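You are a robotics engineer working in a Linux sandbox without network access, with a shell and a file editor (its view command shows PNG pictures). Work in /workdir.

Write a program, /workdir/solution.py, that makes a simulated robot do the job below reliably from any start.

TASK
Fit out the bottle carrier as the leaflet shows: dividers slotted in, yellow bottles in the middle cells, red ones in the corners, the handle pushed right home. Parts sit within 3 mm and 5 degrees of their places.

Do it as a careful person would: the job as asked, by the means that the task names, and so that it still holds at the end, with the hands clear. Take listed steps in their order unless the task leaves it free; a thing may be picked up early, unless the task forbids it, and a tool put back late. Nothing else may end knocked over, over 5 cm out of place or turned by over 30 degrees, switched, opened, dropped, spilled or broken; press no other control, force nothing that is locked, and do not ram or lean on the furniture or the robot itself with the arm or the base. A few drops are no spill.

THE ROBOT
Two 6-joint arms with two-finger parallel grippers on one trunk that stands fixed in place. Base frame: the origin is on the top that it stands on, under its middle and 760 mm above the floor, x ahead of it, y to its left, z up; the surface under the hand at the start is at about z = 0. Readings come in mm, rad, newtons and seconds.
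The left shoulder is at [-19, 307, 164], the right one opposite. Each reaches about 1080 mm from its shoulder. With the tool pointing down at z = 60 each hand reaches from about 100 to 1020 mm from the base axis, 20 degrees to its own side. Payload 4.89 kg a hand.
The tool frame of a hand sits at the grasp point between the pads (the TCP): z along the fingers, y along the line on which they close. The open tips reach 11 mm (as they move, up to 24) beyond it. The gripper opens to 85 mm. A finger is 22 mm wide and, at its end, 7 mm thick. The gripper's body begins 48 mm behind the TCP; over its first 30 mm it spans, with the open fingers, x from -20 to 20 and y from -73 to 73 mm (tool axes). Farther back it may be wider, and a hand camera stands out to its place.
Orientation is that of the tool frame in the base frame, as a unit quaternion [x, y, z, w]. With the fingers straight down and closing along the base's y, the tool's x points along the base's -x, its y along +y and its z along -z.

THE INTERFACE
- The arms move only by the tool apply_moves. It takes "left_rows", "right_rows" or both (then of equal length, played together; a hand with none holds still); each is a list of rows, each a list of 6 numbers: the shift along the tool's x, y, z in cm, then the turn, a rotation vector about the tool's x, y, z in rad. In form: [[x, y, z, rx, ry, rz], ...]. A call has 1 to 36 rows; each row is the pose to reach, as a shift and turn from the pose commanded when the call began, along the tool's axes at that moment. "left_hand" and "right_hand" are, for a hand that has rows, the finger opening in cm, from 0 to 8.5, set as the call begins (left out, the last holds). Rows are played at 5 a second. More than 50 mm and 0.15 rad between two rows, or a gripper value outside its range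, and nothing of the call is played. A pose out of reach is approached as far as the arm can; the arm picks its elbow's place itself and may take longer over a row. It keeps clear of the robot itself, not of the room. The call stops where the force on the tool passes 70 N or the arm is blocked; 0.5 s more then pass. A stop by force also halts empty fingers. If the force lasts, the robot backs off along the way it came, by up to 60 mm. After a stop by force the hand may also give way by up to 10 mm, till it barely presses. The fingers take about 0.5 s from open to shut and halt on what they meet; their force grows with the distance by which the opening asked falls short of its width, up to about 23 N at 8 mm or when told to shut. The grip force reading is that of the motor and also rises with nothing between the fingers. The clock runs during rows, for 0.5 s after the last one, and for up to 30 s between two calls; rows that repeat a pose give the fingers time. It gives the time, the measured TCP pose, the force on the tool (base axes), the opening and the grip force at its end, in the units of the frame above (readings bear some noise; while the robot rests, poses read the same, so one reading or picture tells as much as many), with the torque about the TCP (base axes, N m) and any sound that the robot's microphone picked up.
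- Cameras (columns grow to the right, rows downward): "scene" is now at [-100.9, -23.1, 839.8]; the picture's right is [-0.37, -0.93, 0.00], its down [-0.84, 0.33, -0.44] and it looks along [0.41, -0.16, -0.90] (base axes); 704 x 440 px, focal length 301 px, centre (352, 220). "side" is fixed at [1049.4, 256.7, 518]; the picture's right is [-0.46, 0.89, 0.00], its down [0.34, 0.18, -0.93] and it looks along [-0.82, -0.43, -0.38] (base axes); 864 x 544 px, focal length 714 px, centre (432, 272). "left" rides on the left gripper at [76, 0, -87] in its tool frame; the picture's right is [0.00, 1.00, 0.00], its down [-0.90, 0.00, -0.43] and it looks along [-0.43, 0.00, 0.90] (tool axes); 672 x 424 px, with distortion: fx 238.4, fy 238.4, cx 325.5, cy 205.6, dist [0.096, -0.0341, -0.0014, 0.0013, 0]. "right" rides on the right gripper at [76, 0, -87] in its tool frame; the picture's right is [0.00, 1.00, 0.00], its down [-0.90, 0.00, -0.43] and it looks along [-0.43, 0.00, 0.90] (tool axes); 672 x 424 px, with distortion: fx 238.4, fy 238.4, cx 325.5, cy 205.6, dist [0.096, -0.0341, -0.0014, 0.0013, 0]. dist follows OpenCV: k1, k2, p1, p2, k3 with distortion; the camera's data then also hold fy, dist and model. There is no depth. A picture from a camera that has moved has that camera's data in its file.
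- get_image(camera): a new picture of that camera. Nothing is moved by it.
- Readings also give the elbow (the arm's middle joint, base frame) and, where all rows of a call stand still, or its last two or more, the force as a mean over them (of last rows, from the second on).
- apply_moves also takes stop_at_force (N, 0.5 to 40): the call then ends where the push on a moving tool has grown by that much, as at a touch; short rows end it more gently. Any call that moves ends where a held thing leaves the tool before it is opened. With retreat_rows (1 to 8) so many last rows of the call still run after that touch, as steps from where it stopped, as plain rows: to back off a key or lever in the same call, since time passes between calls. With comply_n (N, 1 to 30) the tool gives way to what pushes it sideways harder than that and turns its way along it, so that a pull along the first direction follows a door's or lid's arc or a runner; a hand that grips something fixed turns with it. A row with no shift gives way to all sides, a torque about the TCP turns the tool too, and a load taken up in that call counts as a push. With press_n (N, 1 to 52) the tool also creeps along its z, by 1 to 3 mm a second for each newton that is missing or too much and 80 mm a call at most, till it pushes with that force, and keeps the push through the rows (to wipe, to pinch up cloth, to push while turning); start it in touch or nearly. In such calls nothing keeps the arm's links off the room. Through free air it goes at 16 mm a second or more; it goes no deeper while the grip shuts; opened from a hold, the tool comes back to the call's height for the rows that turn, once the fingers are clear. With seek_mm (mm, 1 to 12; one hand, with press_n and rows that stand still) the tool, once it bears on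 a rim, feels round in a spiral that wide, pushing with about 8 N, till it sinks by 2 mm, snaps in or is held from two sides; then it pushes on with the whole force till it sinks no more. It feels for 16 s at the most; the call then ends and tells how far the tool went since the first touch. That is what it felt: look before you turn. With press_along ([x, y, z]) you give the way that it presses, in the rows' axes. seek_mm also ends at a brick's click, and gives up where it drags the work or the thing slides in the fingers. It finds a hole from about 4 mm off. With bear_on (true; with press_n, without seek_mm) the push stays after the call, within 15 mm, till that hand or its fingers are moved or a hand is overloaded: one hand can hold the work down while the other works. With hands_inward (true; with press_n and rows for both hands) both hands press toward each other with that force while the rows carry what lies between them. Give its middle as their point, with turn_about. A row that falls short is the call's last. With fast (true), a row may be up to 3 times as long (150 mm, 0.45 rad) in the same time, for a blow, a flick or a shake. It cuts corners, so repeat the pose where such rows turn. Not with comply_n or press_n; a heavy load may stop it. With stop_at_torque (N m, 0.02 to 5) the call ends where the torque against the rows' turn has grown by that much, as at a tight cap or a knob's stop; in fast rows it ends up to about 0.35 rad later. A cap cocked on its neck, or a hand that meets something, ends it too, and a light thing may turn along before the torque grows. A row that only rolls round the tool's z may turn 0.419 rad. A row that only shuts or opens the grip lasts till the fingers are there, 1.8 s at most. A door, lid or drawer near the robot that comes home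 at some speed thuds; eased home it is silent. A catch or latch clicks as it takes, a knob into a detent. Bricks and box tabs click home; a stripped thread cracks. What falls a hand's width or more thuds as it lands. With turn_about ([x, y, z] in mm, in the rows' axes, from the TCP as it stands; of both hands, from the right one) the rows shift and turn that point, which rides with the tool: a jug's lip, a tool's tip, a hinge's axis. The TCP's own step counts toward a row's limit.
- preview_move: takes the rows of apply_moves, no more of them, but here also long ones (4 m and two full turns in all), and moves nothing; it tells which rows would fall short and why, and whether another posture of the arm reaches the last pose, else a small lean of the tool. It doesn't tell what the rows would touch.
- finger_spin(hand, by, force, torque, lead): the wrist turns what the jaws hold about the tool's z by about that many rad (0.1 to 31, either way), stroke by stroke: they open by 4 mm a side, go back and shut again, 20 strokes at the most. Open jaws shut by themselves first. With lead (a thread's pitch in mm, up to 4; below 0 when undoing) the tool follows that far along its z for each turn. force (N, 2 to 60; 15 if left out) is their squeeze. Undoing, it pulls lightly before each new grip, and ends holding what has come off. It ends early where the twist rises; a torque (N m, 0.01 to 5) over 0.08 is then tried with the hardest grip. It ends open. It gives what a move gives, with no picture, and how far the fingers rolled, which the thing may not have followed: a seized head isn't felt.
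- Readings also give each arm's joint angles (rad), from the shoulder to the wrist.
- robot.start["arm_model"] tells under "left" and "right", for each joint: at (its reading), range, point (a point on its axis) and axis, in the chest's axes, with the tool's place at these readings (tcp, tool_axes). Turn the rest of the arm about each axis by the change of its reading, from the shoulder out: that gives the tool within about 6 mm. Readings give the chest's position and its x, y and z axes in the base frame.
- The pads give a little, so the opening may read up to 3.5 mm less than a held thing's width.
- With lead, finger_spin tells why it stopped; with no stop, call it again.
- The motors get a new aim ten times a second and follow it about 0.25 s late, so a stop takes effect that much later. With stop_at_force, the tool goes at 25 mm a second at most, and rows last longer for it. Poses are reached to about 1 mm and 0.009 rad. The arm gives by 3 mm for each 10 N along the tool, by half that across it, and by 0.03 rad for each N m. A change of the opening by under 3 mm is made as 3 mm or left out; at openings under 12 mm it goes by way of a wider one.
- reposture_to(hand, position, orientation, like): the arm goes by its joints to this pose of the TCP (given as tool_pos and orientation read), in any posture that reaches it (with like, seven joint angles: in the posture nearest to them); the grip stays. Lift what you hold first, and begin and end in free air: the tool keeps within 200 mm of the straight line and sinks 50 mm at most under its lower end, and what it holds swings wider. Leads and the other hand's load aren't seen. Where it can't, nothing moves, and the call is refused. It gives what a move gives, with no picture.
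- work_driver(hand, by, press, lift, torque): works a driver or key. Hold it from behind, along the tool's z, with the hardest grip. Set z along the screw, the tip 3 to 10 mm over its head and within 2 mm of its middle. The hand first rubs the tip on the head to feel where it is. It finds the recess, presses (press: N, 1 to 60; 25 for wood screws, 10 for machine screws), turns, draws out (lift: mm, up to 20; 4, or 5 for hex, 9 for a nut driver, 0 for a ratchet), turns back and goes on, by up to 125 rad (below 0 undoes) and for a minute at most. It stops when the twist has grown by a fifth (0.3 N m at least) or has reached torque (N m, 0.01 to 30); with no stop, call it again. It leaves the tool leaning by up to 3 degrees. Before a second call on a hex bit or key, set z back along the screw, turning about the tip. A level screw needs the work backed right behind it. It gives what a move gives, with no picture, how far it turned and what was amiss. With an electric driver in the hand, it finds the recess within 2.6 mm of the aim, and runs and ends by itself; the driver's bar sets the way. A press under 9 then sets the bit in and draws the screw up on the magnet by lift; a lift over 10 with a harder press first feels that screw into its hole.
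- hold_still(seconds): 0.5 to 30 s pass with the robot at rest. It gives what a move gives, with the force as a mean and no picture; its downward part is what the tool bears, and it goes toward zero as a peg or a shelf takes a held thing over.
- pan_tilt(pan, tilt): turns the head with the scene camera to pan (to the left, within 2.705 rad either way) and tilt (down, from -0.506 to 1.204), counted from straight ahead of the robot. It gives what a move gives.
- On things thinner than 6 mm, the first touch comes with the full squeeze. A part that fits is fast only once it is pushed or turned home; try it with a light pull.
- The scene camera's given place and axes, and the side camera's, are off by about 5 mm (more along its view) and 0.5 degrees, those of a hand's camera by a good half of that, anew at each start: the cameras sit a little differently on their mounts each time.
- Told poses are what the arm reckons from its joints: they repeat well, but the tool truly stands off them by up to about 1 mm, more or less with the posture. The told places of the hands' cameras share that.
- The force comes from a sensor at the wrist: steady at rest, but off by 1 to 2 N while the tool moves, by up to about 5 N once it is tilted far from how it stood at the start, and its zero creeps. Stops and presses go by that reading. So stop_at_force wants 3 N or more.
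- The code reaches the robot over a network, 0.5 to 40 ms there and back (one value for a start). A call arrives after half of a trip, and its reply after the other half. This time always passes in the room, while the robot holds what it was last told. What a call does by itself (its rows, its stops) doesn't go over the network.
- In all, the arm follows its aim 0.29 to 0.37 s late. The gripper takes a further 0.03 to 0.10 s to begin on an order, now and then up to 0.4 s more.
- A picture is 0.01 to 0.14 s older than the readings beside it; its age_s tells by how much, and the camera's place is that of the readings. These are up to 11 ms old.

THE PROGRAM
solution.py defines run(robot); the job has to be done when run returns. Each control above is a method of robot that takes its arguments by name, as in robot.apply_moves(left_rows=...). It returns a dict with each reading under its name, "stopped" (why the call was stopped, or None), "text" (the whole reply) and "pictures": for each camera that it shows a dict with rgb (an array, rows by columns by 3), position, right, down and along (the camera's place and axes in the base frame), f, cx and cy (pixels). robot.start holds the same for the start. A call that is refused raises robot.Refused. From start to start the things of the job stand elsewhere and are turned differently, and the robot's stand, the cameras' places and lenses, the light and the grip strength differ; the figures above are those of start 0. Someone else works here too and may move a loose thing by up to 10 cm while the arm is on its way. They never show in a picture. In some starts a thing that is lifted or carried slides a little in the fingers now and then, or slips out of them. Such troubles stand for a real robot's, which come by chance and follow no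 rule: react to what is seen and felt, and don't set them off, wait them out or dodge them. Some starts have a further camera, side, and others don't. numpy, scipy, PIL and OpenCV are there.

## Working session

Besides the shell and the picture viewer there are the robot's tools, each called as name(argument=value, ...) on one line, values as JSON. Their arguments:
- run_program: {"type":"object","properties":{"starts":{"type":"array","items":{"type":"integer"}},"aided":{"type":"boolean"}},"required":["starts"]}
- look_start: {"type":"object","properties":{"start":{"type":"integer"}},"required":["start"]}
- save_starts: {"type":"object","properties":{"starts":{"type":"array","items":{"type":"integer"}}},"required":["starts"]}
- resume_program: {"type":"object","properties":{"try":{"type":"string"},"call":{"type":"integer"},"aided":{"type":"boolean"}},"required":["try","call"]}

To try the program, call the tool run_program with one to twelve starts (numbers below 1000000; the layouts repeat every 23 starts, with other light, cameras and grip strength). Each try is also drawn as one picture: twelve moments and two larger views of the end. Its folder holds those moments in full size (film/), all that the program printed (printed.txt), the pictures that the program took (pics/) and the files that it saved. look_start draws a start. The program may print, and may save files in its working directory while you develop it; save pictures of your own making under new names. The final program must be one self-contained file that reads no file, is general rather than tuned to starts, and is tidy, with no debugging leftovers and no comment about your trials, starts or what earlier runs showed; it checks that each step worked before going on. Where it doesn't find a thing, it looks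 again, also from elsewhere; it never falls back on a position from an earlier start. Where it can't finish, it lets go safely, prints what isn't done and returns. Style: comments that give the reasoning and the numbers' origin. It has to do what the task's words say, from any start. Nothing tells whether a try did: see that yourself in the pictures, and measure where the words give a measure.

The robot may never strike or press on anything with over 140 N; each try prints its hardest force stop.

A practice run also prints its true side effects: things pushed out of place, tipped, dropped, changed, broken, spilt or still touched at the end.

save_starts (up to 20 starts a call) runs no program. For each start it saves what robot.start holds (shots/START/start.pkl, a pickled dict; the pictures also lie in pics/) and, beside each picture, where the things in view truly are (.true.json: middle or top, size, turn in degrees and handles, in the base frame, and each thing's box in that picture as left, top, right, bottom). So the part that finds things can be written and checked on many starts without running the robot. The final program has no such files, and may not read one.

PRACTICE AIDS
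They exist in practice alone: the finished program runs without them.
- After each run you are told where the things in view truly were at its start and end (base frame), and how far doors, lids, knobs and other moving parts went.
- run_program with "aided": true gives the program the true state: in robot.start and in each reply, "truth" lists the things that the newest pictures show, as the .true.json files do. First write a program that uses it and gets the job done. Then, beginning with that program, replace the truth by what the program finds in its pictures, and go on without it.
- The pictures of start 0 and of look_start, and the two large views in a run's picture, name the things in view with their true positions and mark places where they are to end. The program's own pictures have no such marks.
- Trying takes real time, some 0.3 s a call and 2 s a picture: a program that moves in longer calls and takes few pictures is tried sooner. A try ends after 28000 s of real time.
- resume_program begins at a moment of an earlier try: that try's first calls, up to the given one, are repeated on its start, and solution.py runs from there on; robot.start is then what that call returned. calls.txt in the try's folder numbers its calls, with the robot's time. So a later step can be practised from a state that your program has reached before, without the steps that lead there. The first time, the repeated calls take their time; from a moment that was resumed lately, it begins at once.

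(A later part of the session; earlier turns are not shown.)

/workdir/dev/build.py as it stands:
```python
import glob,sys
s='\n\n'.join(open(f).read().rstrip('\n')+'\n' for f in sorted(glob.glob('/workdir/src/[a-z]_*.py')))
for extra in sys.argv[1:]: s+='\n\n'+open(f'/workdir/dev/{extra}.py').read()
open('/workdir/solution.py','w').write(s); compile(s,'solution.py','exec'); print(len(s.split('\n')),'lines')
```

```bash
cd /workdir; cat src/i_job.py
```

```text
# ------------------------------------------------------------------ the job

ATTEMPTS = 12
GENTLE, FIRM = 8.0, 20.0        # N; the force sensor is off by up to 5 N while the arm moves
# How far a part may lie otherwise in the fingers, along and about the tool's axes: if it has not slid, if it has,
# and if it has slid far. The flat pads fix three of the six.
SLIDES = [(2, 0.8, 3, 0.5, 3, 0.4), (6, 0.8, 10, 0.5, 8, 0.4), (15, 0.8, 28, 0.5, 22, 0.4)]
# The width of a part's opening beyond its own, which is the stride of a search for it, and how far off (mm, degrees)
# the part may be measured though it is where it should be. Along their axes turned parts are measured badly.
STRIDE = {"long": 1.0, "short": 1.0, "bottle": 2.0, "handle": 4.0}
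LEEWAY = {"long": (2.5, 2), "short": (2.5, 2), "bottle": (8, 4), "handle": (6, 4)}
# The tries at one leg of a way: strides aside along the part's x and y, and the force at which it stops. A divider
# whose corner lands on a wall turns in the fingers from about 6 N on.
TRIES = [(0, 0, 6), (-1, 0, 6), (1, 0, 6), (0, 1, 7), (0, -1, 7), (-2, 0, 7), (2, 0, 7), (0, 0, 12)]


def name(kind, colour):
    return f"{kind} divider" if kind in SHEET_SIZE else f"{colour} {kind}" if colour else kind


class Job:
    def __init__(self, robot):
        self.body = Body(robot)
        self.scene = Scene(self.body)
        self.origin = None      # where the part in hand was taken from
        self.hold = None        # and how it is held
        self.spots = []         # where bottles have stood: known to be flat

    # ---------------------------------------------------------- taking a part

    def hands_for(self, part):
        """The hand on the part's side of the carrier comes first."""
        return HANDS if middle(part)[1] > self.scene.carrier.pose[1, 3] else HANDS[::-1]

    def reach(self, part, plan, hold):
        """Come down on a part in two stages with a look before each, as it may have been moved."""
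        body, hand = self.body, plan.hand

        def give_up(reason):
            body.shunned.append(goal)       # another grip gives another view and another way
            raise Mishap(reason)

        goal = part.pose @ plan.hold
        if body.travel(hand, descent(goal)[0], hold.opening):
            give_up("the hand did not get over it")
        for stage in (poised, partial(poised, distance=hold.feel)):
            if not self.scene.review(hand, part):
                give_up("it is not where it was")
            expected, goal = goal, part.pose @ plan.hold
            if max(gap(expected, goal)) > 15:
                raise Mishap("it has been moved")
            if body.room(hand, [poised(goal, distance) for distance in (0, 25, 55, 90)], hold.opening, but=[part], ground=-5) < 0:
                give_up("something is in the hand's way")
            if body.go(hand, raised(poised(goal), body.aim[hand][2, 3]), stage(goal), touch=GENTLE) and not hold.feel:
                give_up("the fingers met something on their way down")
        if hold.feel:
            body.go(hand, poised(goal, -hold.feel), step=3, touch=5)
            part.pose = body.tool(hand) @ inverse(plan.hold)

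    def take(self, part, plan, hold):
        self.reach(part, plan, hold)
        self.shut(part, plan, hold)
        if self.move(plan.hand, lifted(part.kind, self.origin), step=12):
            raise Mishap("it caught on something while it was lifted")

    def shut(self, part, plan, hold):
        self.body.grip(plan.hand, 0)
        if abs(self.body.width(plan.hand) - hold.width) > 3.5:
            raise Mishap("the fingers did not close on it")
        # The pads centre the part and set it square, wherever the pictures had it. In their plane it is held as it stood.
        off = inverse(part.pose @ plan.hold) @ self.body.tool(plan.hand)
        grip = plan.hold @ pose(off[:3, 3] * (1, 0, 1), rotation(rotation_vector(off) * Y))
        self.body.load[plan.hand], self.origin, self.hold = (part, grip), part.pose, hold

    # ---------------------------------------------------------- carrying it

    def check_held(self, hand, trouble):
        if trouble == "lost" or self.body.width(hand) < 2.5:
            self.body.load[hand][0].pose, self.body.load[hand] = self.origin, None
            raise Mishap("it slipped from the fingers")
        return trouble

    def move(self, hand, *poses, **how):
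        """Bring the part in hand through these poses. Returns as Body.play does."""
        return self.check_held(hand, self.body.go(hand, *(T @ self.body.load[hand][1] for T in poses), **how))

    def carry(self, hand, where):
        """A bottle that is dropped stays upright up to 360 mm/s, a divider only up to 50, and the handle rolls on.
        So these two go at the 25 mm/s of a guarded move."""
        part, grip = self.body.load[hand]
        if self.check_held(hand, self.body.travel(hand, where @ grip, touch=None if part.kind == "bottle" else FIRM)):
            raise Mishap("it could not be carried over")

    def held_pose(self, hand):
        return self.body.tool(hand) @ inverse(self.body.load[hand][1])

    def measure_load(self, hand, view):
        """Find how the part lies in the fingers now; it turns about the middle of the pads. Tells whether it was seen."""
        part, tool = self.body.load[hand][0], self.body.tool(hand)
        fit = partial(Fit, [view], part, self.scene.things, pivot=tool @ shift(0, 0, 8))
        if self.hold is HOLDS["bottle"]:    # it hangs from its cap, and the grip tells its tilt better than a picture
            best = fit((0, 0, 10, 0, 0, 0), pivot=part.pose)
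        else:
            best = likelier(fit(SLIDES[0], search=False), fit(SLIDES[1]), 0.05)
        if not plain(best):
            best = likelier(best, fit(SLIDES[2]), 0.08)
        if seen(best):
            part.pose = best.pose
            self.body.load[hand] = (part, inverse(best.pose) @ tool)
        return seen(best)

    def sight(self, hand):
        """Measure the part in hand and the carrier in one picture, so that the camera's own error cancels.

        Tells of each whether it was seen."""
        view = self.scene.look(hand)
        return self.measure_load(hand, view), self.scene.follow(view, self.scene.carrier)

    def passable(self, hand, way):
        """Whether the hand, as it holds the part now, has the reach and the room for a way."""
        body, (part, grip) = self.body, self.body.load[hand]
        path = [self.scene.carrier.pose @ T @ grip for T in way]
        return body.arms[hand].reaches(path, spare=0.8) and body.room(hand, path, body.width(hand), but=[part]) >= 0

    def arrive(self, hand, way):
        """Bring the part to where its way begins, following the carrier if it has been moved.

        Returns the way, spun about the part's axis if that or a slide in the fingers has made it necessary."""
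        carrier = self.scene.carrier
        for _ in range(4):
            expected = carrier.pose
            self.carry(hand, expected @ way[0])
            found = self.sight(hand)
            if not all(found):
                self.move(hand, shift(0, 0, 100) @ expected @ way[0])
                found = np.logical_or(found, self.sight(hand))
            for spin in sorted(self.hold.spins, key=abs):
                spun = [T @ turn(Z, spin) for T in way]
                if self.passable(hand, spun):
                    break
            else:
                raise Mishap("its way has become too tight")
            way = spun
            if all(found) and not spin and max(gap(expected, carrier.pose)) < 6:
                return way
        raise Mishap("the carrier is not where it was" if found[0] else "it cannot be seen in the fingers")

    def leg(self, hand, start, goal, home):
        """One leg of a way, checked by sight. If the part is stopped short, it is drawn back and tried a little aside.

        A leg that brings the part home is firmer, and creeps on past its goal until it meets the stop.
        Returns the step aside with which it got through."""
        part, carrier = self.body.load[hand][0], self.scene.carrier
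        stations, first = straight(start, goal, 41), carrier.pose
        past = pose((LEEWAY[part.kind][0] + 2) * unit((goal - start)[:3, 3])) @ goal
        for attempt, (x, y, force) in enumerate(TRIES):
            frame, aside = carrier.pose, shift(STRIDE[part.kind] * x, STRIDE[part.kind] * y)
            if attempt:
                self.move(hand, frame @ start @ aside, touch=FIRM, twist=4)
            stopped = self.move(hand, frame @ start @ aside, frame @ goal @ aside, touch=force * (1 + home), twist=4)
            if home:
                stopped = stopped or self.move(hand, frame @ past @ aside, step=2, touch=GENTLE)
                # A stop at the right depth tells more than a picture, in which little of a sunken part shows.
                if stopped and close(self.held_pose(hand), frame @ goal @ aside, LEEWAY[part.kind]):
                    return aside
            if stopped == "short":
                raise Mishap("its way has become too tight")
            # A touch may have pushed the carrier. From before the handle's hole only the head sees enough of it.
            if not self.sight(hand)[1] and stopped and not self.scene.follow(self.scene.look("scene"), carrier):
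                raise Mishap("the carrier is not where it was")
            if max(gap(first, carrier.pose)) > 18:
                raise Mishap("the carrier has been moved")
            if close(part.pose, carrier.pose @ goal @ aside, LEEWAY[part.kind]):
                return aside
            reached = min(stations, key=lambda T: sum(gap(carrier.pose @ T, part.pose)))
            start = next(T for T in stations if sum(gap(T, reached)) < 14)
        raise Mishap("it did not go into its opening")

    def advance(self, hand, way, home):
        """Along a way in the carrier's frame; if that fails, out again along it."""
        for k in range(1, len(way)):
            frame = self.scene.carrier.pose
            try:
                aside = self.leg(hand, way[k - 1], way[k], home and k == len(way) - 1)
                way = [T @ aside for T in way]
            except Mishap:
                if self.body.load[hand]:
                    self.move(hand, *(frame @ T for T in way[k - 1::-1]), touch=FIRM, twist=4)
                raise

    # ---------------------------------------------------------- letting go of it

    def release(self, hand):
        part = self.body.load[hand][0]
        part.pose, self.body.load[hand] = self.held_pose(hand), None
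        self.body.grip(hand, self.hold.release)

    def rise(self, hand):
        self.body.go(hand, over(self.body.aim[hand], 30), step=25)

    def set_down(self, hand, where):
        """Lower the part in hand onto a free spot, and let go of it once it rests on something."""
        part = self.body.load[hand][0]
        self.carry(hand, lifted(part.kind, where))
        for height in (25, -8):
            self.measure_load(hand, self.scene.look(hand))
            if self.move(hand, raised(where, self.held_pose(hand)[2, 3]), shift(0, 0, height) @ where, touch=GENTLE):
                break
        self.release(hand)
        part.pose = where
        # Off the part the way the fingers came onto it, then back along them: a leaning hand must not brush it as it rises.
        off = pose(10 * (where @ inverse(self.origin))[:3, 2]) @ self.body.aim[hand]
        self.body.go(hand, off, off @ shift(0, 0, -50), step=20)
        self.rise(hand)

    def let_go(self):
        """Put back whatever is in a hand, or else down where the hand is, and lift both hands clear."""
        for hand in HANDS:
            for back in (True, False):
                try:
                    if self.body.load[hand]:
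                        here = self.held_pose(hand)
                        self.move(hand, lifted(self.body.load[hand][0].kind, here, CLEAR, 0), step=20)
                        self.set_down(hand, self.origin if back else raised(here, self.origin[2, 3]))
                except Mishap as mishap:
                    print(f"While putting a part back: {mishap}.")
            if self.body.tool(hand)[2, 3] < CLEAR + 25 and not self.body.load[hand]:
                self.body.grip(hand, min(self.body.width(hand) + 15, 85))
                self.rise(hand)

    # ---------------------------------------------------------- the steps

    def no_room(self, purpose):
        """With no other grip left, those that have failed before get another chance."""
        self.body.shunned.clear()
        return Mishap(f"there is no room to {purpose}")

    def turn_over(self, part, hold, ways):
        """Take a part and set it down at the end of one of the ways. Tells whether there was room to do so."""
        _, plan = choose(self.body, self.hands_for(part), part, hold, np.eye(4), ways)
        if plan:
            self.take(part, plan, hold)
            self.set_down(plan.hand, plan.way[-1])
        return bool(plan)

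    def drag(self, part, spot):
        """Slide a lying divider to a spot under two finger tips, which hold it better than the table does.

        It is turned a little, too, so that a further attempt has other grips to choose from."""
        hold, across = HOLDS["pressed " + part.kind], pose(spot) @ turn(Z, 20) @ pose(middle(part) * (-1, -1, 0))
        _, plan = choose(self.body, self.hands_for(part), part, hold, np.eye(4), [[part.pose, across @ part.pose]], carried=False)
        if plan:
            self.reach(part, plan, hold)
            pressed = shift(0, 0, -1.5) @ self.body.tool(plan.hand)     # about 5 N, by the arm's give
            self.body.go(plan.hand, pressed, across @ pressed, step=8)
            part.pose = across @ part.pose
            self.rise(plan.hand)
        return bool(plan)

    def stand_up(self, part):
        """Put a fallen part back on its foot: before the carrier, or a bottle also where another one stood."""
        spots = list(place(raised(self.scene.carrier.pose, 0), [(0, 165, 0), (60, 165, 0), (-60, 165, 0)]))
        if part.kind == "bottle":
            return self.turn_over(part, HOLDS["fallen bottle"], ways_down("bottle", self.spots + spots, self.scene.besides(part)))
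        upended = HOLDS["upended " + part.kind]
        ways = [way for way in ways_onto_end(part.kind, self.scene.carrier.pose)
                if any(merit(self.body, hand, descent(way[-1] @ grip), upended.opening, part) > 4
                       for hand in HANDS for grip in upended.grips)]
        upend = partial(self.turn_over, part, HOLDS["fallen " + part.kind], ways)
        roomiest = min(spots, key=lambda spot: abs(spot[1] + 50))    # there a leaning hand is between leaflet and tableware
        if not (on_end(part) or upend() or (self.drag(part, roomiest) and upend())):
            return False
        return self.turn_over(part, upended, ways_down(part.kind, spots, self.scene.besides(part)))

    def pick(self, kind, colour, seat):
        """The handiest loose part of its sort, and a plan to bring it to its seat."""
        carrier = self.scene.carrier
        parts = [part for part in self.scene.loose() if (part.kind, part.colour) == (kind, colour)]
        if not parts:
            raise Mishap("it was not found")
        if kind != "handle" and not any(map(upright, parts)) and not self.stand_up(parts[0]):
            raise self.no_room("stand it up")
        most, best = -np.inf, None
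        for part in sorted(parts, key=lambda part: -middle(part)[0]):     # the front row first, which frees the way for the rest
            if most < AMPLE - 6 and (kind == "handle" or upright(part)):
                ways = open_ways(kind, seat, carrier.pose, self.scene.besides(part))
                score, plan = choose(self.body, self.hands_for(part), part, HOLDS[kind], carrier.pose, ways)
                if score > most:
                    most, best = score, (part, plan)
        if not best:
            raise self.no_room("take it and bring it to its place")
        return best

    def put_in(self, kind, colour, seat):
        """Bring a part into its seat, or the handle half way. Returns the hand that did it."""
        part, plan = self.pick(kind, colour, seat)
        self.take(part, plan, HOLDS[kind])
        if kind == "bottle":
            self.spots.append(self.origin[:3, 3])
        self.advance(plan.hand, self.arrive(plan.hand, plan.way), home=kind != "handle")
        self.release(plan.hand)
        self.rise(plan.hand)
        self.body.things.remove(part)
        return plan.hand

    def press(self, nearer, spot, force):
        """Press on a spot with shut fingers. Tells how far above it they came to rest, or None if there is no room."""
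        body = self.body
        pads = [spot @ hand_down((0, 0, tip_reach(0)), yaw) for yaw in range(0, 360, 30)]
        for hand in (nearer, OTHER[nearer]):
            free = [T for T in pads if body.room(hand, [shift(0, 0, z) @ T for z in (10, 60, 140)], 0) > 5]
            pad = min(free, key=lambda T: abs(body.arms[hand].joints(T)[5] - body.joints(hand)[5]), default=None)
            if free and not body.travel(hand, over(pad), 0):
                body.go(hand, shift(0, 0, -6) @ pad, touch=force)
                height = body.tool(hand)[2, 3] - pad[2, 3]
                self.rise(hand)
                return height
        return None

    def press_down(self, hand, kind, seat):
        """Feel for a divider's top in its middle. One that is wedged too high is pressed at both ends, which frees it."""
        length, height = SHEET_SIZE[kind]
        for share, force in ((0, 12), (0.35, 25), (-0.35, 25), (0, 30)):
            # The carrier stands on the table, whose height the arm knows better than any camera.
            high = self.press(hand, raised(self.scene.carrier.pose, 0) @ seat @ shift(share * length, 0, height), force)
            if share == 0 and high is not None and high < 2:
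                return high > -3
        raise Mishap("it is stuck above its place")

    def overlooks(self):
        """Tool poses high over the carrier: across it, and along it with the camera over the place of the handle's knob."""
        where = self.scene.carrier.pose
        return [hand_down(place(where, (u, 0, 300)), heading(where[:3, 0]) + yaw, 10) for u, yaw in ((15, 90), (50, 180))]

    def push_home(self, hand):
        """Take the half-threaded handle again inside the carrier, and push it through the second hole up to its knob.

        Tells whether it was found in the first hole."""
        body, scene, hold = self.body, self.scene, HOLDS["threaded handle"]
        views = scene.look_from(hand, self.overlooks())
        if not views or not scene.follow(views[0], scene.carrier):
            raise Mishap("the carrier is not where it was")
        # It may have tipped in the hole, whose play allows 10 degrees, and after a mishap it may be anywhere along it.
        hole = scene.carrier.pose @ shift((END_INNER + END_OUTER) / 2, 0, HOLE_HEIGHT)
        fits = [Fit(views, Thing("handle", scene.carrier.pose @ threaded(u)), scene.things, (20, 1, 1, 0, 11, 11), hole)
                for u in (BALANCED + 40, BALANCED, BALANCED - 40, HOME + 10)]
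        # Its wood shows little against the carrier's, but the knob's green leaves no doubt.
        fits = [fit for fit in fits if any(shows_colour(view, fit.thing, fit.pose) for view in views)]
        if not fits:
            return False
        fit = max(fits, key=lambda fit: fit.support)
        part, tip = Thing("handle", fit.pose), place(inverse(scene.carrier.pose), fit.pose[:3, 3])[0]
        _, plan = choose(body, [hand], part, hold, scene.carrier.pose, ways_in("threaded handle", None), carried=False)
        if not plan:
            raise self.no_room("take it again")
        goal = part.pose @ plan.hold
        if body.travel(hand, poised(goal, 70), hold.opening) or body.go(hand, goal, touch=GENTLE):
            body.shunned.append(goal)
            raise Mishap("the fingers met something on their way down")
        self.shut(part, plan, hold)
        level = shift(max(tip, HOME + 2) - plan.way[0][0, 3]) @ plan.way[0]
        try:
            self.advance(hand, [level, *(T for T in plan.way if T[0, 3] < level[0, 3])], home=True)
        finally:
            if body.load[hand]:
                self.release(hand)
                self.rise(hand)
        return True

    def shows(self, hand, part):
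        """Whether a part is seen in its seat: from where the hand is, or else from over the carrier."""
        scene, seat = self.scene, inverse(self.scene.carrier.pose) @ part.pose
        for T in (None, *self.overlooks()):
            if T is None or not self.body.travel(hand, T):
                view = scene.look(hand)
                scene.follow(view, scene.carrier)
                part.pose = scene.carrier.pose @ seat
                fit = Fit([view], part, scene.things, (5, 5, 5, 0, 0, 0), pose(middle(part)))
                # The task allows 3 mm. A bottle's cell keeps it within that, but it is measured about 1.5 mm worse.
                near = np.linalg.norm((fit.pose - part.pose)[:2, 3]) < (4.5 if part.kind == "bottle" else 3)
                if near and seen(fit) and shows_colour(view, part, fit.pose):
                    return True
        return False

    def settle(self, hand, kind, colour, seat):
        """Finish a part that is in or on its seat, and check it. Tells whether it is in its place now."""
        part = Thing(kind, self.scene.carrier.pose @ seat, colour)
        if kind in SHEET_SIZE:
            there = self.press_down(hand, kind, seat)
        else:
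            there = (kind == "bottle" or self.push_home(hand)) and self.shows(hand, part)
        if there:
            self.scene.things.append(part)
            self.scene.seats[part] = seat
        return there

    def step(self, steps):
        """Do the first of these steps. Returns the index of the one that got done."""
        kind, colour, seat = steps[0]
        for attempt in range(ATTEMPTS):
            try:
                # A part that is gone after a mishap may have dropped into its seat, or into another one for its sort.
                for index, step in enumerate(steps):
                    if attempt and step[:2] == (kind, colour) and self.scene.missing(kind, colour) and self.settle("left", *step):
                        return index
                if self.settle(self.put_in(kind, colour, seat), kind, colour, seat):
                    return 0
                raise Mishap("it is not in its place")
            except (Mishap, self.body.robot.Refused) as mishap:
                print(f"The {name(kind, colour)}: {mishap}. Looking again.")
            self.let_go()
            self.scene.survey()
        raise Stuck(f"the {name(kind, colour)} could not be put in")


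def run(robot):
    job = Job(robot)
    left = list(STEPS)
    try:
        job.scene.survey(first=True)
        while left:
            left.pop(job.step(left))
        for hand in HANDS:
            job.body.park(hand)
    except (Stuck, robot.Refused) as trouble:
        print(f"Stopped: {trouble}.")
        job.let_go()
    print("Not done: " + ", ".join(name(*step[:2]) for step in left) + "." if left else "The carrier is fitted out.")
```

```bash
cd /workdir; cat src/g_scene.py src/f_finding.py
```

```text
# ------------------------------------------------------------------ knowing where everything is

STOCK = {("long", None): 1, ("short", None): 2, ("bottle", "yellow"): 2, ("bottle", "red"): 4, ("handle", None): 1}
# The patterns to look for, and the heights at which their origins may rest: on a board, or on the table beside it.
RESTS = [("bottle", BOARD_TOP), ("handle", CRADLE), ("long", BOARD_TOP), ("short", BOARD_TOP),
         ("bottle", 0.0), ("long", 0.0), ("short", 0.0),
         *(("fallen " + kind, base + half) for base in (0, BOARD_TOP)
           for kind, half in (("bottle", BOTTLE_RADIUS), ("handle", ROD_RADIUS), ("long", SHEET / 2), ("short", SHEET / 2)))]
# The share of its outline that has to lie on edges for a thing to count as seen. It is about 0.75 where the thing is,
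# and 0.25 to 0.4 by chance.
PROOF = {"carrier": 0.45, "long": 0.5, "short": 0.5, "handle": 0.45, "bottle": 0.46}


class Mishap(Exception):
    """A step went wrong, and has to be begun again."""


def in_view(fit):
    """Whether enough of a thing's outline is in the picture to judge it by: 100 mm of a part's, 400 mm of the carrier's."""
    return fit.count >= (100 if fit.thing.kind == "carrier" else 25)


def seen(fit):
    return in_view(fit) and fit.support >= PROOF[fit.thing.kind]


def plain(fit):
    """Shifted along its length, a thing still lays much of its outline on edges; so only a wide pass is beyond doubt."""
    return in_view(fit) and fit.support >= PROOF[fit.thing.kind] + 0.12


def verify(views, thing, others):
    """Fit a thing to all views. The cameras disagree by a few mm, so each view has its own say on whether it is there."""
    fit = refit(views, thing, others, 8)
    if len(views) > 1:
        singles = [refit([view], Thing(thing.kind, fit.pose), others, 4, search=False) for view in views]
        fit.support = np.average([some.support for some in singles], weights=[some.count + 1e-6 for some in singles])
    return fit


class Scene:
    """The cameras, and what they have shown so far."""

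    def __init__(self, body):
        self.body, self.things = body, body.things
        self.things.append(Thing("fixtures", np.eye(4)))
        self.mounts = {camera: np.eye(4) for camera in (*HANDS, "scene")}   # corrections of the cameras' told places
        self.carrier = None
        self.seats = {}         # the parts that are in the carrier, with their poses in its frame

    def look(self, camera):
        picture = self.body.robot.get_image(camera=camera)["pictures"][camera]
        for hand, load in self.body.load.items():
            if load:
                load[0].pose = self.body.tool(hand) @ inverse(load[1])
        balls = np.vstack([self.body.balls(hand) for hand in HANDS])
        housing = np.linalg.norm(balls[:, :3] - picture["position"], axis=1) < balls[:, 3] + 30
        return View(picture, self.mounts[camera], balls[~housing])

    def look_from(self, hand, poses):
        """Pictures from those of the tool poses that the hand can get to."""
        return [self.look(hand) for T in poses if not self.body.travel(hand, T)]

    def loose(self):
        held = [load[0] for load in self.body.load.values() if load]
        return [thing for thing in self.things if (thing.kind, thing.colour) in STOCK and thing not in self.seats and thing not in held]

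    def besides(self, part):
        return [thing for thing in self.things if thing is not part]

    def missing(self, kind, colour):
        return STOCK[kind, colour] - sum((thing.kind, thing.colour) == (kind, colour) for thing in self.things)

    def move_carrier(self, where):
        # Its x points to the robot's right, the end at which the leaflet shows the handle going in.
        self.carrier.pose = where @ turn(Z, 180 * (where[1, 0] > 0))
        for part, seat in self.seats.items():
            part.pose = self.carrier.pose @ seat

    def discover(self, views, name, base, others, accept=lambda thing: True):
        """The best fit of a pattern in the views that does not overlap one of the others, or None."""
        best, most = None, 0
        pattern = PATTERNS[name]
        hopefuls = ((score, thing) for score, thing in candidates(views, pattern, base, others) if accept(thing) and not overlaps(thing, others))
        for score, thing in islice(hopefuls, 5):
            fit = verify(views, thing, others)
            if seen(fit) and score * fit.support > most and not overlaps(Thing(thing.kind, fit.pose), others):
                best, most = fit, score * fit.support
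                if plain(fit):
                    break
        return best

    def gather(self, views):
        """Add the parts that are still missing, as far as the views show them; first those that are beyond doubt."""
        for sure, (name, base) in product((plain, seen), RESTS):
            kind = PATTERNS[name].kind
            while any(self.missing(*sort) > 0 for sort in STOCK if sort[0] == kind):
                fit = self.discover(views, name, base, self.things, lambda thing: self.missing(thing.kind, thing.colour) > 0)
                if not fit or not sure(fit):
                    break
                self.things.append(Thing(kind, fit.pose, fit.thing.colour))

    def look_down(self):
        """The head's picture of the table, with both arms out of its way."""
        for hand in HANDS:      # straight up first, as it may not yet be known what stands round them
            if self.body.aim[hand][2, 3] < 415:
                self.body.go(hand, raised(self.body.aim[hand], 420))
        for hand in sorted(("right", "left"), key=self.body.usual, reverse=True):     # a change of posture needs most room
            self.body.park(hand)
        self.body.now = self.body.robot.pan_tilt(pan=0.0, tilt=1.15)
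        return self.look("scene")

    def lookouts(self, hand, wide):
        """Tool poses from which a hand's camera looks straight down (a lean of 25) on its own side of the carrier."""
        y = self.carrier.pose[1, 3] if self.carrier else 0
        spots = [(480, 0), (480, 200), (300, 330), (480, 400)] if wide else [(380, 180), (360, 300)]
        return [hand_down((x, y + SIDE[hand] * out, 340), 0, 25) for x, out in spots]

    def find_carrier(self, views):
        fit = self.discover(views, "carrier", 0.0, self.things[:1])
        if fit and not self.carrier:
            self.carrier = Thing("carrier", fit.pose)
            self.things.append(self.carrier)
        if fit:
            self.move_carrier(fit.pose)
        return bool(fit)

    def calibrate(self, hand):
        """Turning the hand over the carrier tells the camera's true mount from the carrier's true place."""
        views = []
        for yaws in ((0, 90, -90), (45, -45)):
            views += self.look_from(hand, [hand_down(self.carrier.pose[:3, 3] + 290 * Z, SIDE[hand] * yaw, 10) for yaw in yaws])
            result = calibrate(views, self.carrier, self.things)
            if result:
                self.mounts[hand] = result[0]
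                self.move_carrier(result[1])
                for view in views:
                    view.pose = view.told @ result[0]
                return views
            self.find_carrier(views[-1:])
        raise Stuck(f"the {hand} camera did not show the carrier clearly")

    def survey(self, first=False):
        """Find the carrier and all loose parts afresh: with the head, then with the hands, from more places if need be."""
        head = self.look_down()
        if not self.carrier or not seen(refit([head], self.carrier, self.things, 15)):
            if not self.find_carrier([head]) and not self.find_carrier(self.look_from("left", self.lookouts("left", True))):
                raise Stuck("the carrier was not found")
        views = []
        for hand in ("right", "left"):
            views += self.calibrate(hand) if first else []
            views += self.look_from(hand, self.lookouts(hand, False))
        # The head's camera is about 10 mm off at the table; the carrier, which the hands have measured, sets it right.
        fit = refit([head], self.carrier, self.things, 15)
        if seen(fit):
            head.pose = self.carrier.pose @ inverse(fit.pose) @ head.pose
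            self.mounts["scene"] = inverse(head.told) @ head.pose
        upended = [thing for thing in self.loose() if on_end(thing)]    # only the hands stand a divider so
        for hand in (None, "left", "right"):
            views += self.look_from(hand, self.lookouts(hand, True)) if hand else [head]
            for thing in self.loose():
                self.things.remove(thing)
            self.things += [thing for thing in upended if seen(verify(views, thing, self.things))]
            self.gather(views)
            if not any(self.missing(*sort) for sort in STOCK):
                break

    def follow(self, view, thing, sure=plain):
        """Check a resting thing against a picture, and search for it unless that leaves one sure. Tells if it was seen."""
        fit = likelier(refit([view], thing, self.things, 1.5, search=False), refit([view], thing, self.things, 8), 0.06)
        if in_view(fit) and not sure(fit):
            others = [other for other in self.things if other is not thing and not (thing is self.carrier and other in self.seats)]
            rests = [("carrier", 0.0)] if thing is self.carrier else [rest for rest in RESTS if PATTERNS[rest[0]].kind == thing.kind]

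            def near(new):      # someone may move a thing by 100 mm
                return new.colour == thing.colour and np.linalg.norm(middle(new) - middle(thing)) < 150

            for name, base in rests:
                fit = likelier(fit, self.discover([view], name, base, others, near), 0.12 if seen(fit) else 0.04)
        if seen(fit) and thing is self.carrier:
            self.move_carrier(fit.pose)
        elif seen(fit):
            thing.pose = fit.pose
        return seen(fit)

    def review(self, hand, part):
        """Look at a part that is about to be taken, and at what stands round it. Tells if the part is there.

        A divider on its end merges with the wall on which it leans, so that is left for the fingers to tell."""
        view = self.look(hand)
        for thing in [self.carrier, *self.loose()]:
            if thing is not part and not on_end(thing) and np.linalg.norm((middle(thing) - middle(part))[:2]) < 200:
                self.follow(view, thing, sure=seen)
        return on_end(part) or self.follow(view, part)
# ------------------------------------------------------------------ finding things on the table

GRID = 2.0
REACH_X, REACH_Y = np.arange(70, 560, GRID), np.arange(-690, 500, GRID)     # the table, as far as both arms work on it
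ON_SIDE = turn(Y, 90)       # lays a turned part down, its z along x


def tints(rgb):
    """How far (0 to 1) each colour is that of the light wood, of a bottle's cap or filling, or of the green knob."""
    r, g, b = np.moveaxis(rgb, -1, 0)
    warmth, hue = (r - b) / (r + 10), (g - b) / np.maximum(r - b, 1)     # hue: 0 for red, 0.55 for the wood, 0.7 for yellow

    def above(value, limit, width):
        return np.clip((value - limit) / width + 0.5, 0, 1)

    warm = above(warmth, 0.25, 0.15)
    return {"wood": warm * above(hue, 0.38, 0.15) * above(0.8, hue, 0.1),
            "red": warm * above(0.25, hue, 0.15),
            "yellow": warm * above(hue, 0.5, 0.15) * above(0.9, hue, 0.1),
            "green": above((g - np.maximum(r, b)) / (g + 10), 0.12, 0.15)}


def shows_colour(view, part, where):
    """Whether a picture has the colour of a bottle's cap or the handle's knob where it would be at this pose."""
    heights, colour, least = ((160, 164), part.colour, 0.85) if part.kind == "bottle" else ((230, 234, 238), "green", 0.5)
    pixels = view.pixels(place(where, [(x, y, z) for x in (-6, 6) for y in (-6, 6) for z in heights]))
    return np.mean(view.framed(pixels) * tints(view.sample(pixels))[colour]) > least


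def strip(start, end, half, y=0.0):
    return chain([(start, y - half), (end, y - half), (end, y + half), (start, y + half), (start, y - half)])


class Pattern:
    """What a resting thing shows from above, in a level plane at some height over its origin: edges, and coloured spots."""

    def __init__(self, kind, height, lines, spots, colours, repeat, attitude=np.eye(4)):
        self.kind, self.height, self.spots, self.colours, self.attitude = kind, height, np.array(spots, float), colours, attitude
        self.points, self.directions = strokes(lines, 8.0)
        self.yaws = np.arange(0, repeat, 3.0)       # after repeat degrees it looks the same


def sheet_pattern(kind):
    length, height = SHEET_SIZE[kind]
    ends = [((x, -SHEET / 2), (x, SHEET / 2)) for x in (-length / 2, length / 2)]
    return Pattern(kind, height, strip(-length / 2, length / 2, SHEET / 2) + 2 * ends,
                   [(x * length, 0) for x in (-0.45, -0.3, -0.1, 0.1, 0.3, 0.45)], ["wood"], 180)


def fallen_sheet_pattern(kind):
    """Only the slots tell its foot from its top, so they count three times."""
    length, height = SHEET_SIZE[kind]
    slot = (height - SLOT_DEPTH, height) if kind == "long" else (0, SLOT_DEPTH)
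    slots = [[(x + s * SLOT_WIDTH / 2, z) for z in slot] for x in SLOTS[kind] for s in (-1, 1)]
    return Pattern(kind, SHEET / 2, strip(-length / 2, length / 2, height / 2, height / 2) + 3 * slots,
                   [(x * length, z * height) for x in (-0.42, -0.1, 0.1, 0.42) for z in (0.1, 0.5, 0.9)], ["wood"], 360, turn(X, -90))


def handle_pattern(slope):
    """Its knob is higher than its tip by the slope, as it is on a flat top."""
    return Pattern("handle", 2 * slope, strip(0, ROD_LENGTH, ROD_RADIUS) + strip(ROD_LENGTH, HANDLE_LENGTH, KNOB_RADIUS),
                   [(x, y) for x in (229, 236) for y in (-5, 5)], ["green"], 360, turn(Y, -slope) @ ON_SIDE)


WALL_MIDDLE = (HALF_INNER + HALF_OUTER) / 2
PATTERNS = {
    "carrier": Pattern("carrier", WALL_TOP, [line for s in (-1, 1) for line in strip(-END_OUTER, END_OUTER, 4, s * WALL_MIDDLE)],
                       [(u, v) for u in (-98, -50, 0, 50, 98) for v in (-WALL_MIDDLE, WALL_MIDDLE)], ["wood"], 180),
    "long": sheet_pattern("long"),
    "short": sheet_pattern("short"),
    "fallen long": fallen_sheet_pattern("long"),
    "fallen short": fallen_sheet_pattern("short"),
    "handle": handle_pattern(0),
    "fallen handle": handle_pattern(np.degrees((KNOB_RADIUS - ROD_RADIUS) / ROD_LENGTH)),
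    "bottle": Pattern("bottle", BOTTLE_HEIGHT, chain([CAP_RADIUS * np.array([np.cos(a), np.sin(a)]) for a in np.linspace(0, 2 * np.pi, 25)]),
                      [(0, 0), (9, 0), (0, 9), (-9, 0), (0, -9)], ["red", "yellow"], 1),
    "fallen bottle": Pattern("bottle", 0, strip(0, 90, BOTTLE_RADIUS)[::2] + 3 * strip(CAP_FOOT, BOTTLE_HEIGHT, CAP_RADIUS),
                             [(8, 0), (75, 0), (95, 0), (157, -8), (157, 0), (157, 8)], ["red", "yellow"], 360, ON_SIDE),
}


def plan(views, z, things):
    """The views laid onto a level plane and averaged: edge votes and tints. Only what lies in the plane agrees in all."""
    points = np.stack([*np.meshgrid(REACH_X, REACH_Y), np.full((len(REACH_Y), len(REACH_X)), z)], -1)
    total, count = 0, 0
    for view in views:
        seen = view.sees(points[2::5, 2::5].reshape(-1, 3), things).reshape(points[2::5, 2::5].shape[:2])
        seen = cv2.resize(seen.astype(np.float32), points.shape[1::-1])
        rgb = view.sample(view.pixels(points))
        colours = tints(rgb)
        total, count = total + seen * np.array([*soften(edge_votes(rgb), 1.0), *colours.values()]), count + seen
    mean = total / (count + 0.3)
    return mean[:BEARINGS], dict(zip(colours, mean[BEARINGS:]))


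def candidates(views, pattern, base, things):
    """The likeliest places for a pattern whose origin is at the height base, the best first."""
    votes, colours = plan(views, base + pattern.height, things)
    rim = int(HANDLE_LENGTH / GRID) + 5
    layers = np.pad(np.array([*votes, *(colours[name] for name in pattern.colours)]), ((0, 0), (rim, rim), (rim, rim)))
    shape = votes.shape[1:]

    def mean(indices, points):
        total = np.zeros(shape, np.float32)
        for index, (x, y) in zip(indices, np.rint(points / GRID).astype(int) + rim):
            total += layers[index, y:y + shape[0], x:x + shape[1]]
        return total / len(points)

    best, best_yaw, best_colour = np.zeros(shape, np.float32), np.zeros(shape), np.zeros(shape, int)
    for yaw in pattern.yaws:
        R = turn(Z, yaw)[:2, :2].T
        edges = mean(bearing_index(pattern.directions @ R), pattern.points @ R)
        for k in range(len(pattern.colours)):
            score = edges * mean([BEARINGS + k] * len(pattern.spots), pattern.spots @ R)
            better = score > best
            best[better], best_yaw[better], best_colour[better] = score[better], yaw, k
    rows, columns = np.nonzero((best == cv2.dilate(best, np.ones((13, 13), np.uint8))) & (best > 0.01))
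    for row, column in sorted(zip(rows, columns), key=lambda at: -best[at]):
        where = shift(REACH_X[column], REACH_Y[row], base) @ turn(Z, best_yaw[row, column]) @ pattern.attitude
        colour = pattern.colours[best_colour[row, column]] if pattern.kind == "bottle" else None
        yield best[row, column], Thing(pattern.kind, where, colour)


def overlaps(thing, others):
    """Whether a thing would be inside the carrier, run through one of the others, or be one of them once more."""
    if thing.kind == "carrier":
        return False
    balls = place_balls(thing.pose, PART_BALLS[thing.kind])
    inside = [np.all(np.abs(place(inverse(other.pose), balls[:, :3])[:, :2]) < (END_OUTER, HALF_OUTER), axis=1).any()
              for other in others if other.kind == "carrier"]
    again = [np.linalg.norm(middle(other) - middle(thing)) < 25 for other in others if other.kind == thing.kind]
    return any(inside) or any(again) or clearance(balls, others) < -4


def likelier(known, other, margin):
    """Of two fits the first, which is nearer to what was known before, unless the other one is clearly better.

    A pose at which nearly all of the thing is hidden fits well by chance, so it also has to explain more of the picture."""
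    better = other and other.support > known.support + margin and other.support * other.count > known.support * known.count
    return other if better else known


def refit(views, thing, others, slack, search=True):
    """Fit a resting thing that may have been shifted by up to slack mm and turned a little."""
    vertical = np.arange(3) == np.argmax(np.abs(thing.pose[2, :3]))     # which of its own axes
    turnable = np.array([1, 1, thing.kind not in TURNED])

    def fit(height, tilt):
        ranges = np.r_[np.where(vertical, height, slack), np.where(vertical, 2 + slack / 3, tilt) * turnable]
        return Fit(views, thing, others, ranges, pose(middle(thing), thing.pose[:3, :3]), search)

    level = fit(1.5, 0)
    if search and (not vertical[2] if thing.kind in TURNED else vertical[1]):
        # One that lies on its side may be propped on a clip or on a board's edge, but it cannot sink into the table.
        propped = fit(15, 25)
        if lowest(place_balls(propped.pose, PART_BALLS[thing.kind])) > -4:
            return likelier(level, propped, 0.1)
    return level
```

```bash
cd /workdir; cp -r src src_v6; cd dev; python build.py tail; cat tail.py | head -80; cat brief.sh; wc -l ../solution.py
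```

```text
1988 lines
# ---- development logging only
import pickle as _pk, sys as _sys, time as _tm, traceback as _tb
_L=open('log.txt','w'); _S={'n':0,'truth':None}
def _log(*a): print(*a,file=_L,flush=True)
def _r(v,n=1): return np.round(np.asarray(v,float),n).tolist()
def _stack():
    f=_sys._getframe(2); out=[]
    while f and f.f_code.co_name!='run':
        n=f.f_code.co_name
        if n not in('play','follow','go','move','<listcomp>','_look','step','put_in','wrapped','look_from') or (n=='follow' and 'view' in f.f_locals): out.append(n)
        f=f.f_back
    return '<'.join(out[:3])
class _Logged:
    def __init__(s,robot): s.r=robot; s.start=robot.start; s.Refused=robot.Refused
    def __getattr__(s,k): return getattr(s.r,k)
    def apply_moves(s,**a):
        n=s.r.apply_moves(**a); h='left' if 'left_rows' in a else 'right'
        extra=[l for l in n['text'].split('\n') if not l.startswith(('left_','right_','chest','head','t:','left joints','right joints','truth'))]
        ex=' '.join(extra).replace('the force on the tool changed by as much as was asked; the commanded pose now lies on the row\'s line, as far along as the tool got','TOUCH')
        _log(f"  {h[0]} t{n['t']} n{len(a[h+'_rows'])} f{a.get('stop_at_force','')} p{n[h+'_tool_pos']} F{n[h+'_force']} M{n[h+'_torque']} w{n[h+'_width']} {_stack()}",ex[:200])
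        return n
    def reposture_to(s,**a):
        try: n=s.r.reposture_to(**a)
        except s.Refused as e: _log('REPOSTURE refused',e); raise
        h=a['hand']; _log('REPOSTURE',h,n['t'],n[h+'_tool_pos'],n[h+'_joint angles'],_r(a['like'],2),n['stopped']); return n
    def get_image(s,camera):
        r=s.r.get_image(camera=camera); _S['pic']=dict(r['pictures'][camera]); _S['truth']=r.get('truth'); return r
_NAMES={'long':'long divider','short':'short divider','handle':'carrier handle','carrier':'bottle carrier'}
def _err(th):
    ts=[t for t in _S['truth'] or [] if t['name']==(_NAMES.get(th.kind) or f'small {th.colour} bottle')]
    if not ts: return ''
    t=min(ts,key=lambda t:np.linalg.norm(middle(th)-t['centre']))
    out=f"ERR{_r(middle(th)-t['centre'])} tilt {t['tilt']}/{angle_between(th.pose[:3,2],Z):.1f}"
    if th.kind in('carrier','long','short'): out+=f" dyaw {(heading(th.pose[:3,0])-t['yaw']+90)%180-90:.1f}"
    return out
_look0=Scene.look
def _look(self,camera):
    v=_look0(self,camera); p=_S['pic']; _S['n']+=1; b=self.body; tag=_stack(); al=self.things+[l[0] for l in b.load.values() if l and l[0] not in self.things]
    p.update(truth=_S['truth'],camera=camera,mount=self.mounts[camera],now={k:x for k,x in b.now.items() if k not in('pictures','truth','arm_model')},
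             things=[(t.kind,t.pose,t.colour,t in self.seats) for t in al],load={h:(al.index(l[0]),l[1]) for h,l in b.load.items() if l})
    nm=f"{_S['n']:03d}_{tag.split('<')[0]}"; _pk.dump(p,open(nm+'.pkl','wb')); _log('PIC',nm,camera,tag,'cpu %.0f'%_tm.process_time()); return v
Scene.look=_look
_fit0=Fit.__init__
def _fit(self,views,thing,*a,**k):
    _fit0(self,views,thing,*a,**k); tag=_stack()
    if 'discover' not in tag and 'calibrate' not in tag and 'verify' not in tag:
        _log(f"      fit {thing.kind} s{self.support:.2f} n{self.count} {_r(self.numbers)} sd{_r(getattr(self,'spread',0),2)} {_err(Thing(thing.kind,self.pose,thing.colour))} {tag.split('<')[0]}")
Fit.__init__=_fit
def _wrap(owner,nm,after):
    f=getattr(owner,nm) if owner else globals()[nm]
    def wrapped(*a,**k):
        r=f(*a,**k); after(r,*a,**k); return r
    setattr(owner,nm,wrapped) if owner else globals().__setitem__(nm,wrapped)
def _after_survey(r,self,**k):
    for t in self.things[1:]: _log('   KNOWN',t.kind,t.colour,_r(middle(t)),'seated' if t in self.seats else '')
_wrap(Scene,'survey',_after_survey)
_wrap(Scene,'discover',lambda r,self,views,nm,*a,**k:_log('      discover',nm,len(views),r and (round(r.support,2),r.count,_r(middle(Thing(r.thing.kind,r.pose))))))
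_wrap(None,'choose',lambda r,body,hands,part,*a,**k:_log('CHOSE',part.kind,_r(middle(part),0),round(r[0],1),r[1] and (r[1].hand,_r(r[1].hold[:3,3],0),'lean',_r(angle_between((part.pose@r[1].hold)[:3,2],-Z),0)),'cpu %.0f'%_tm.process_time()))
_wrap(Job,'settle',lambda r,self,*a:_log('SETTLED',r))
_wrap(Job,'press',lambda r,self,*a:_log('PRESSED',r))
_step0=Job.step
def _step(self,steps):
    a=steps[0]; _log('=== STEP',a[:2],_r(a[2][:3,3])); return _step0(self,steps)
Job.step=_step
_print=print
def print(*a,**k):
    _print(*a,**k)
    if 'file' not in k: _log('>>>',*a)
_run=run
def run(robot):
    try: _run(_Logged(robot))
    except Exception: print(_tb.format_exc())
#!/bin/bash
# brief.sh RUN FROM TO : compact log
sed -n "${2:-1},${3:-\$}p" /workdir/runs/$1/log.txt | grep -v "KNOWN\|<survey\|discover.*np.float\|^PIC.*survey" | sed -e 's/ sd\[[^]]*\]//' -e 's/<_step//' -e 's/ M\[[^]]*\]//' -e 's/ cpu [0-9]*//' -e 's/stopped in row/row/' -e 's/ (left hand)//' -e 's/ (right hand)//' -e 's/      fit/   f/' -e 's/, /,/g' | cut -c1-${W:-170}
1987 ../solution.py
```

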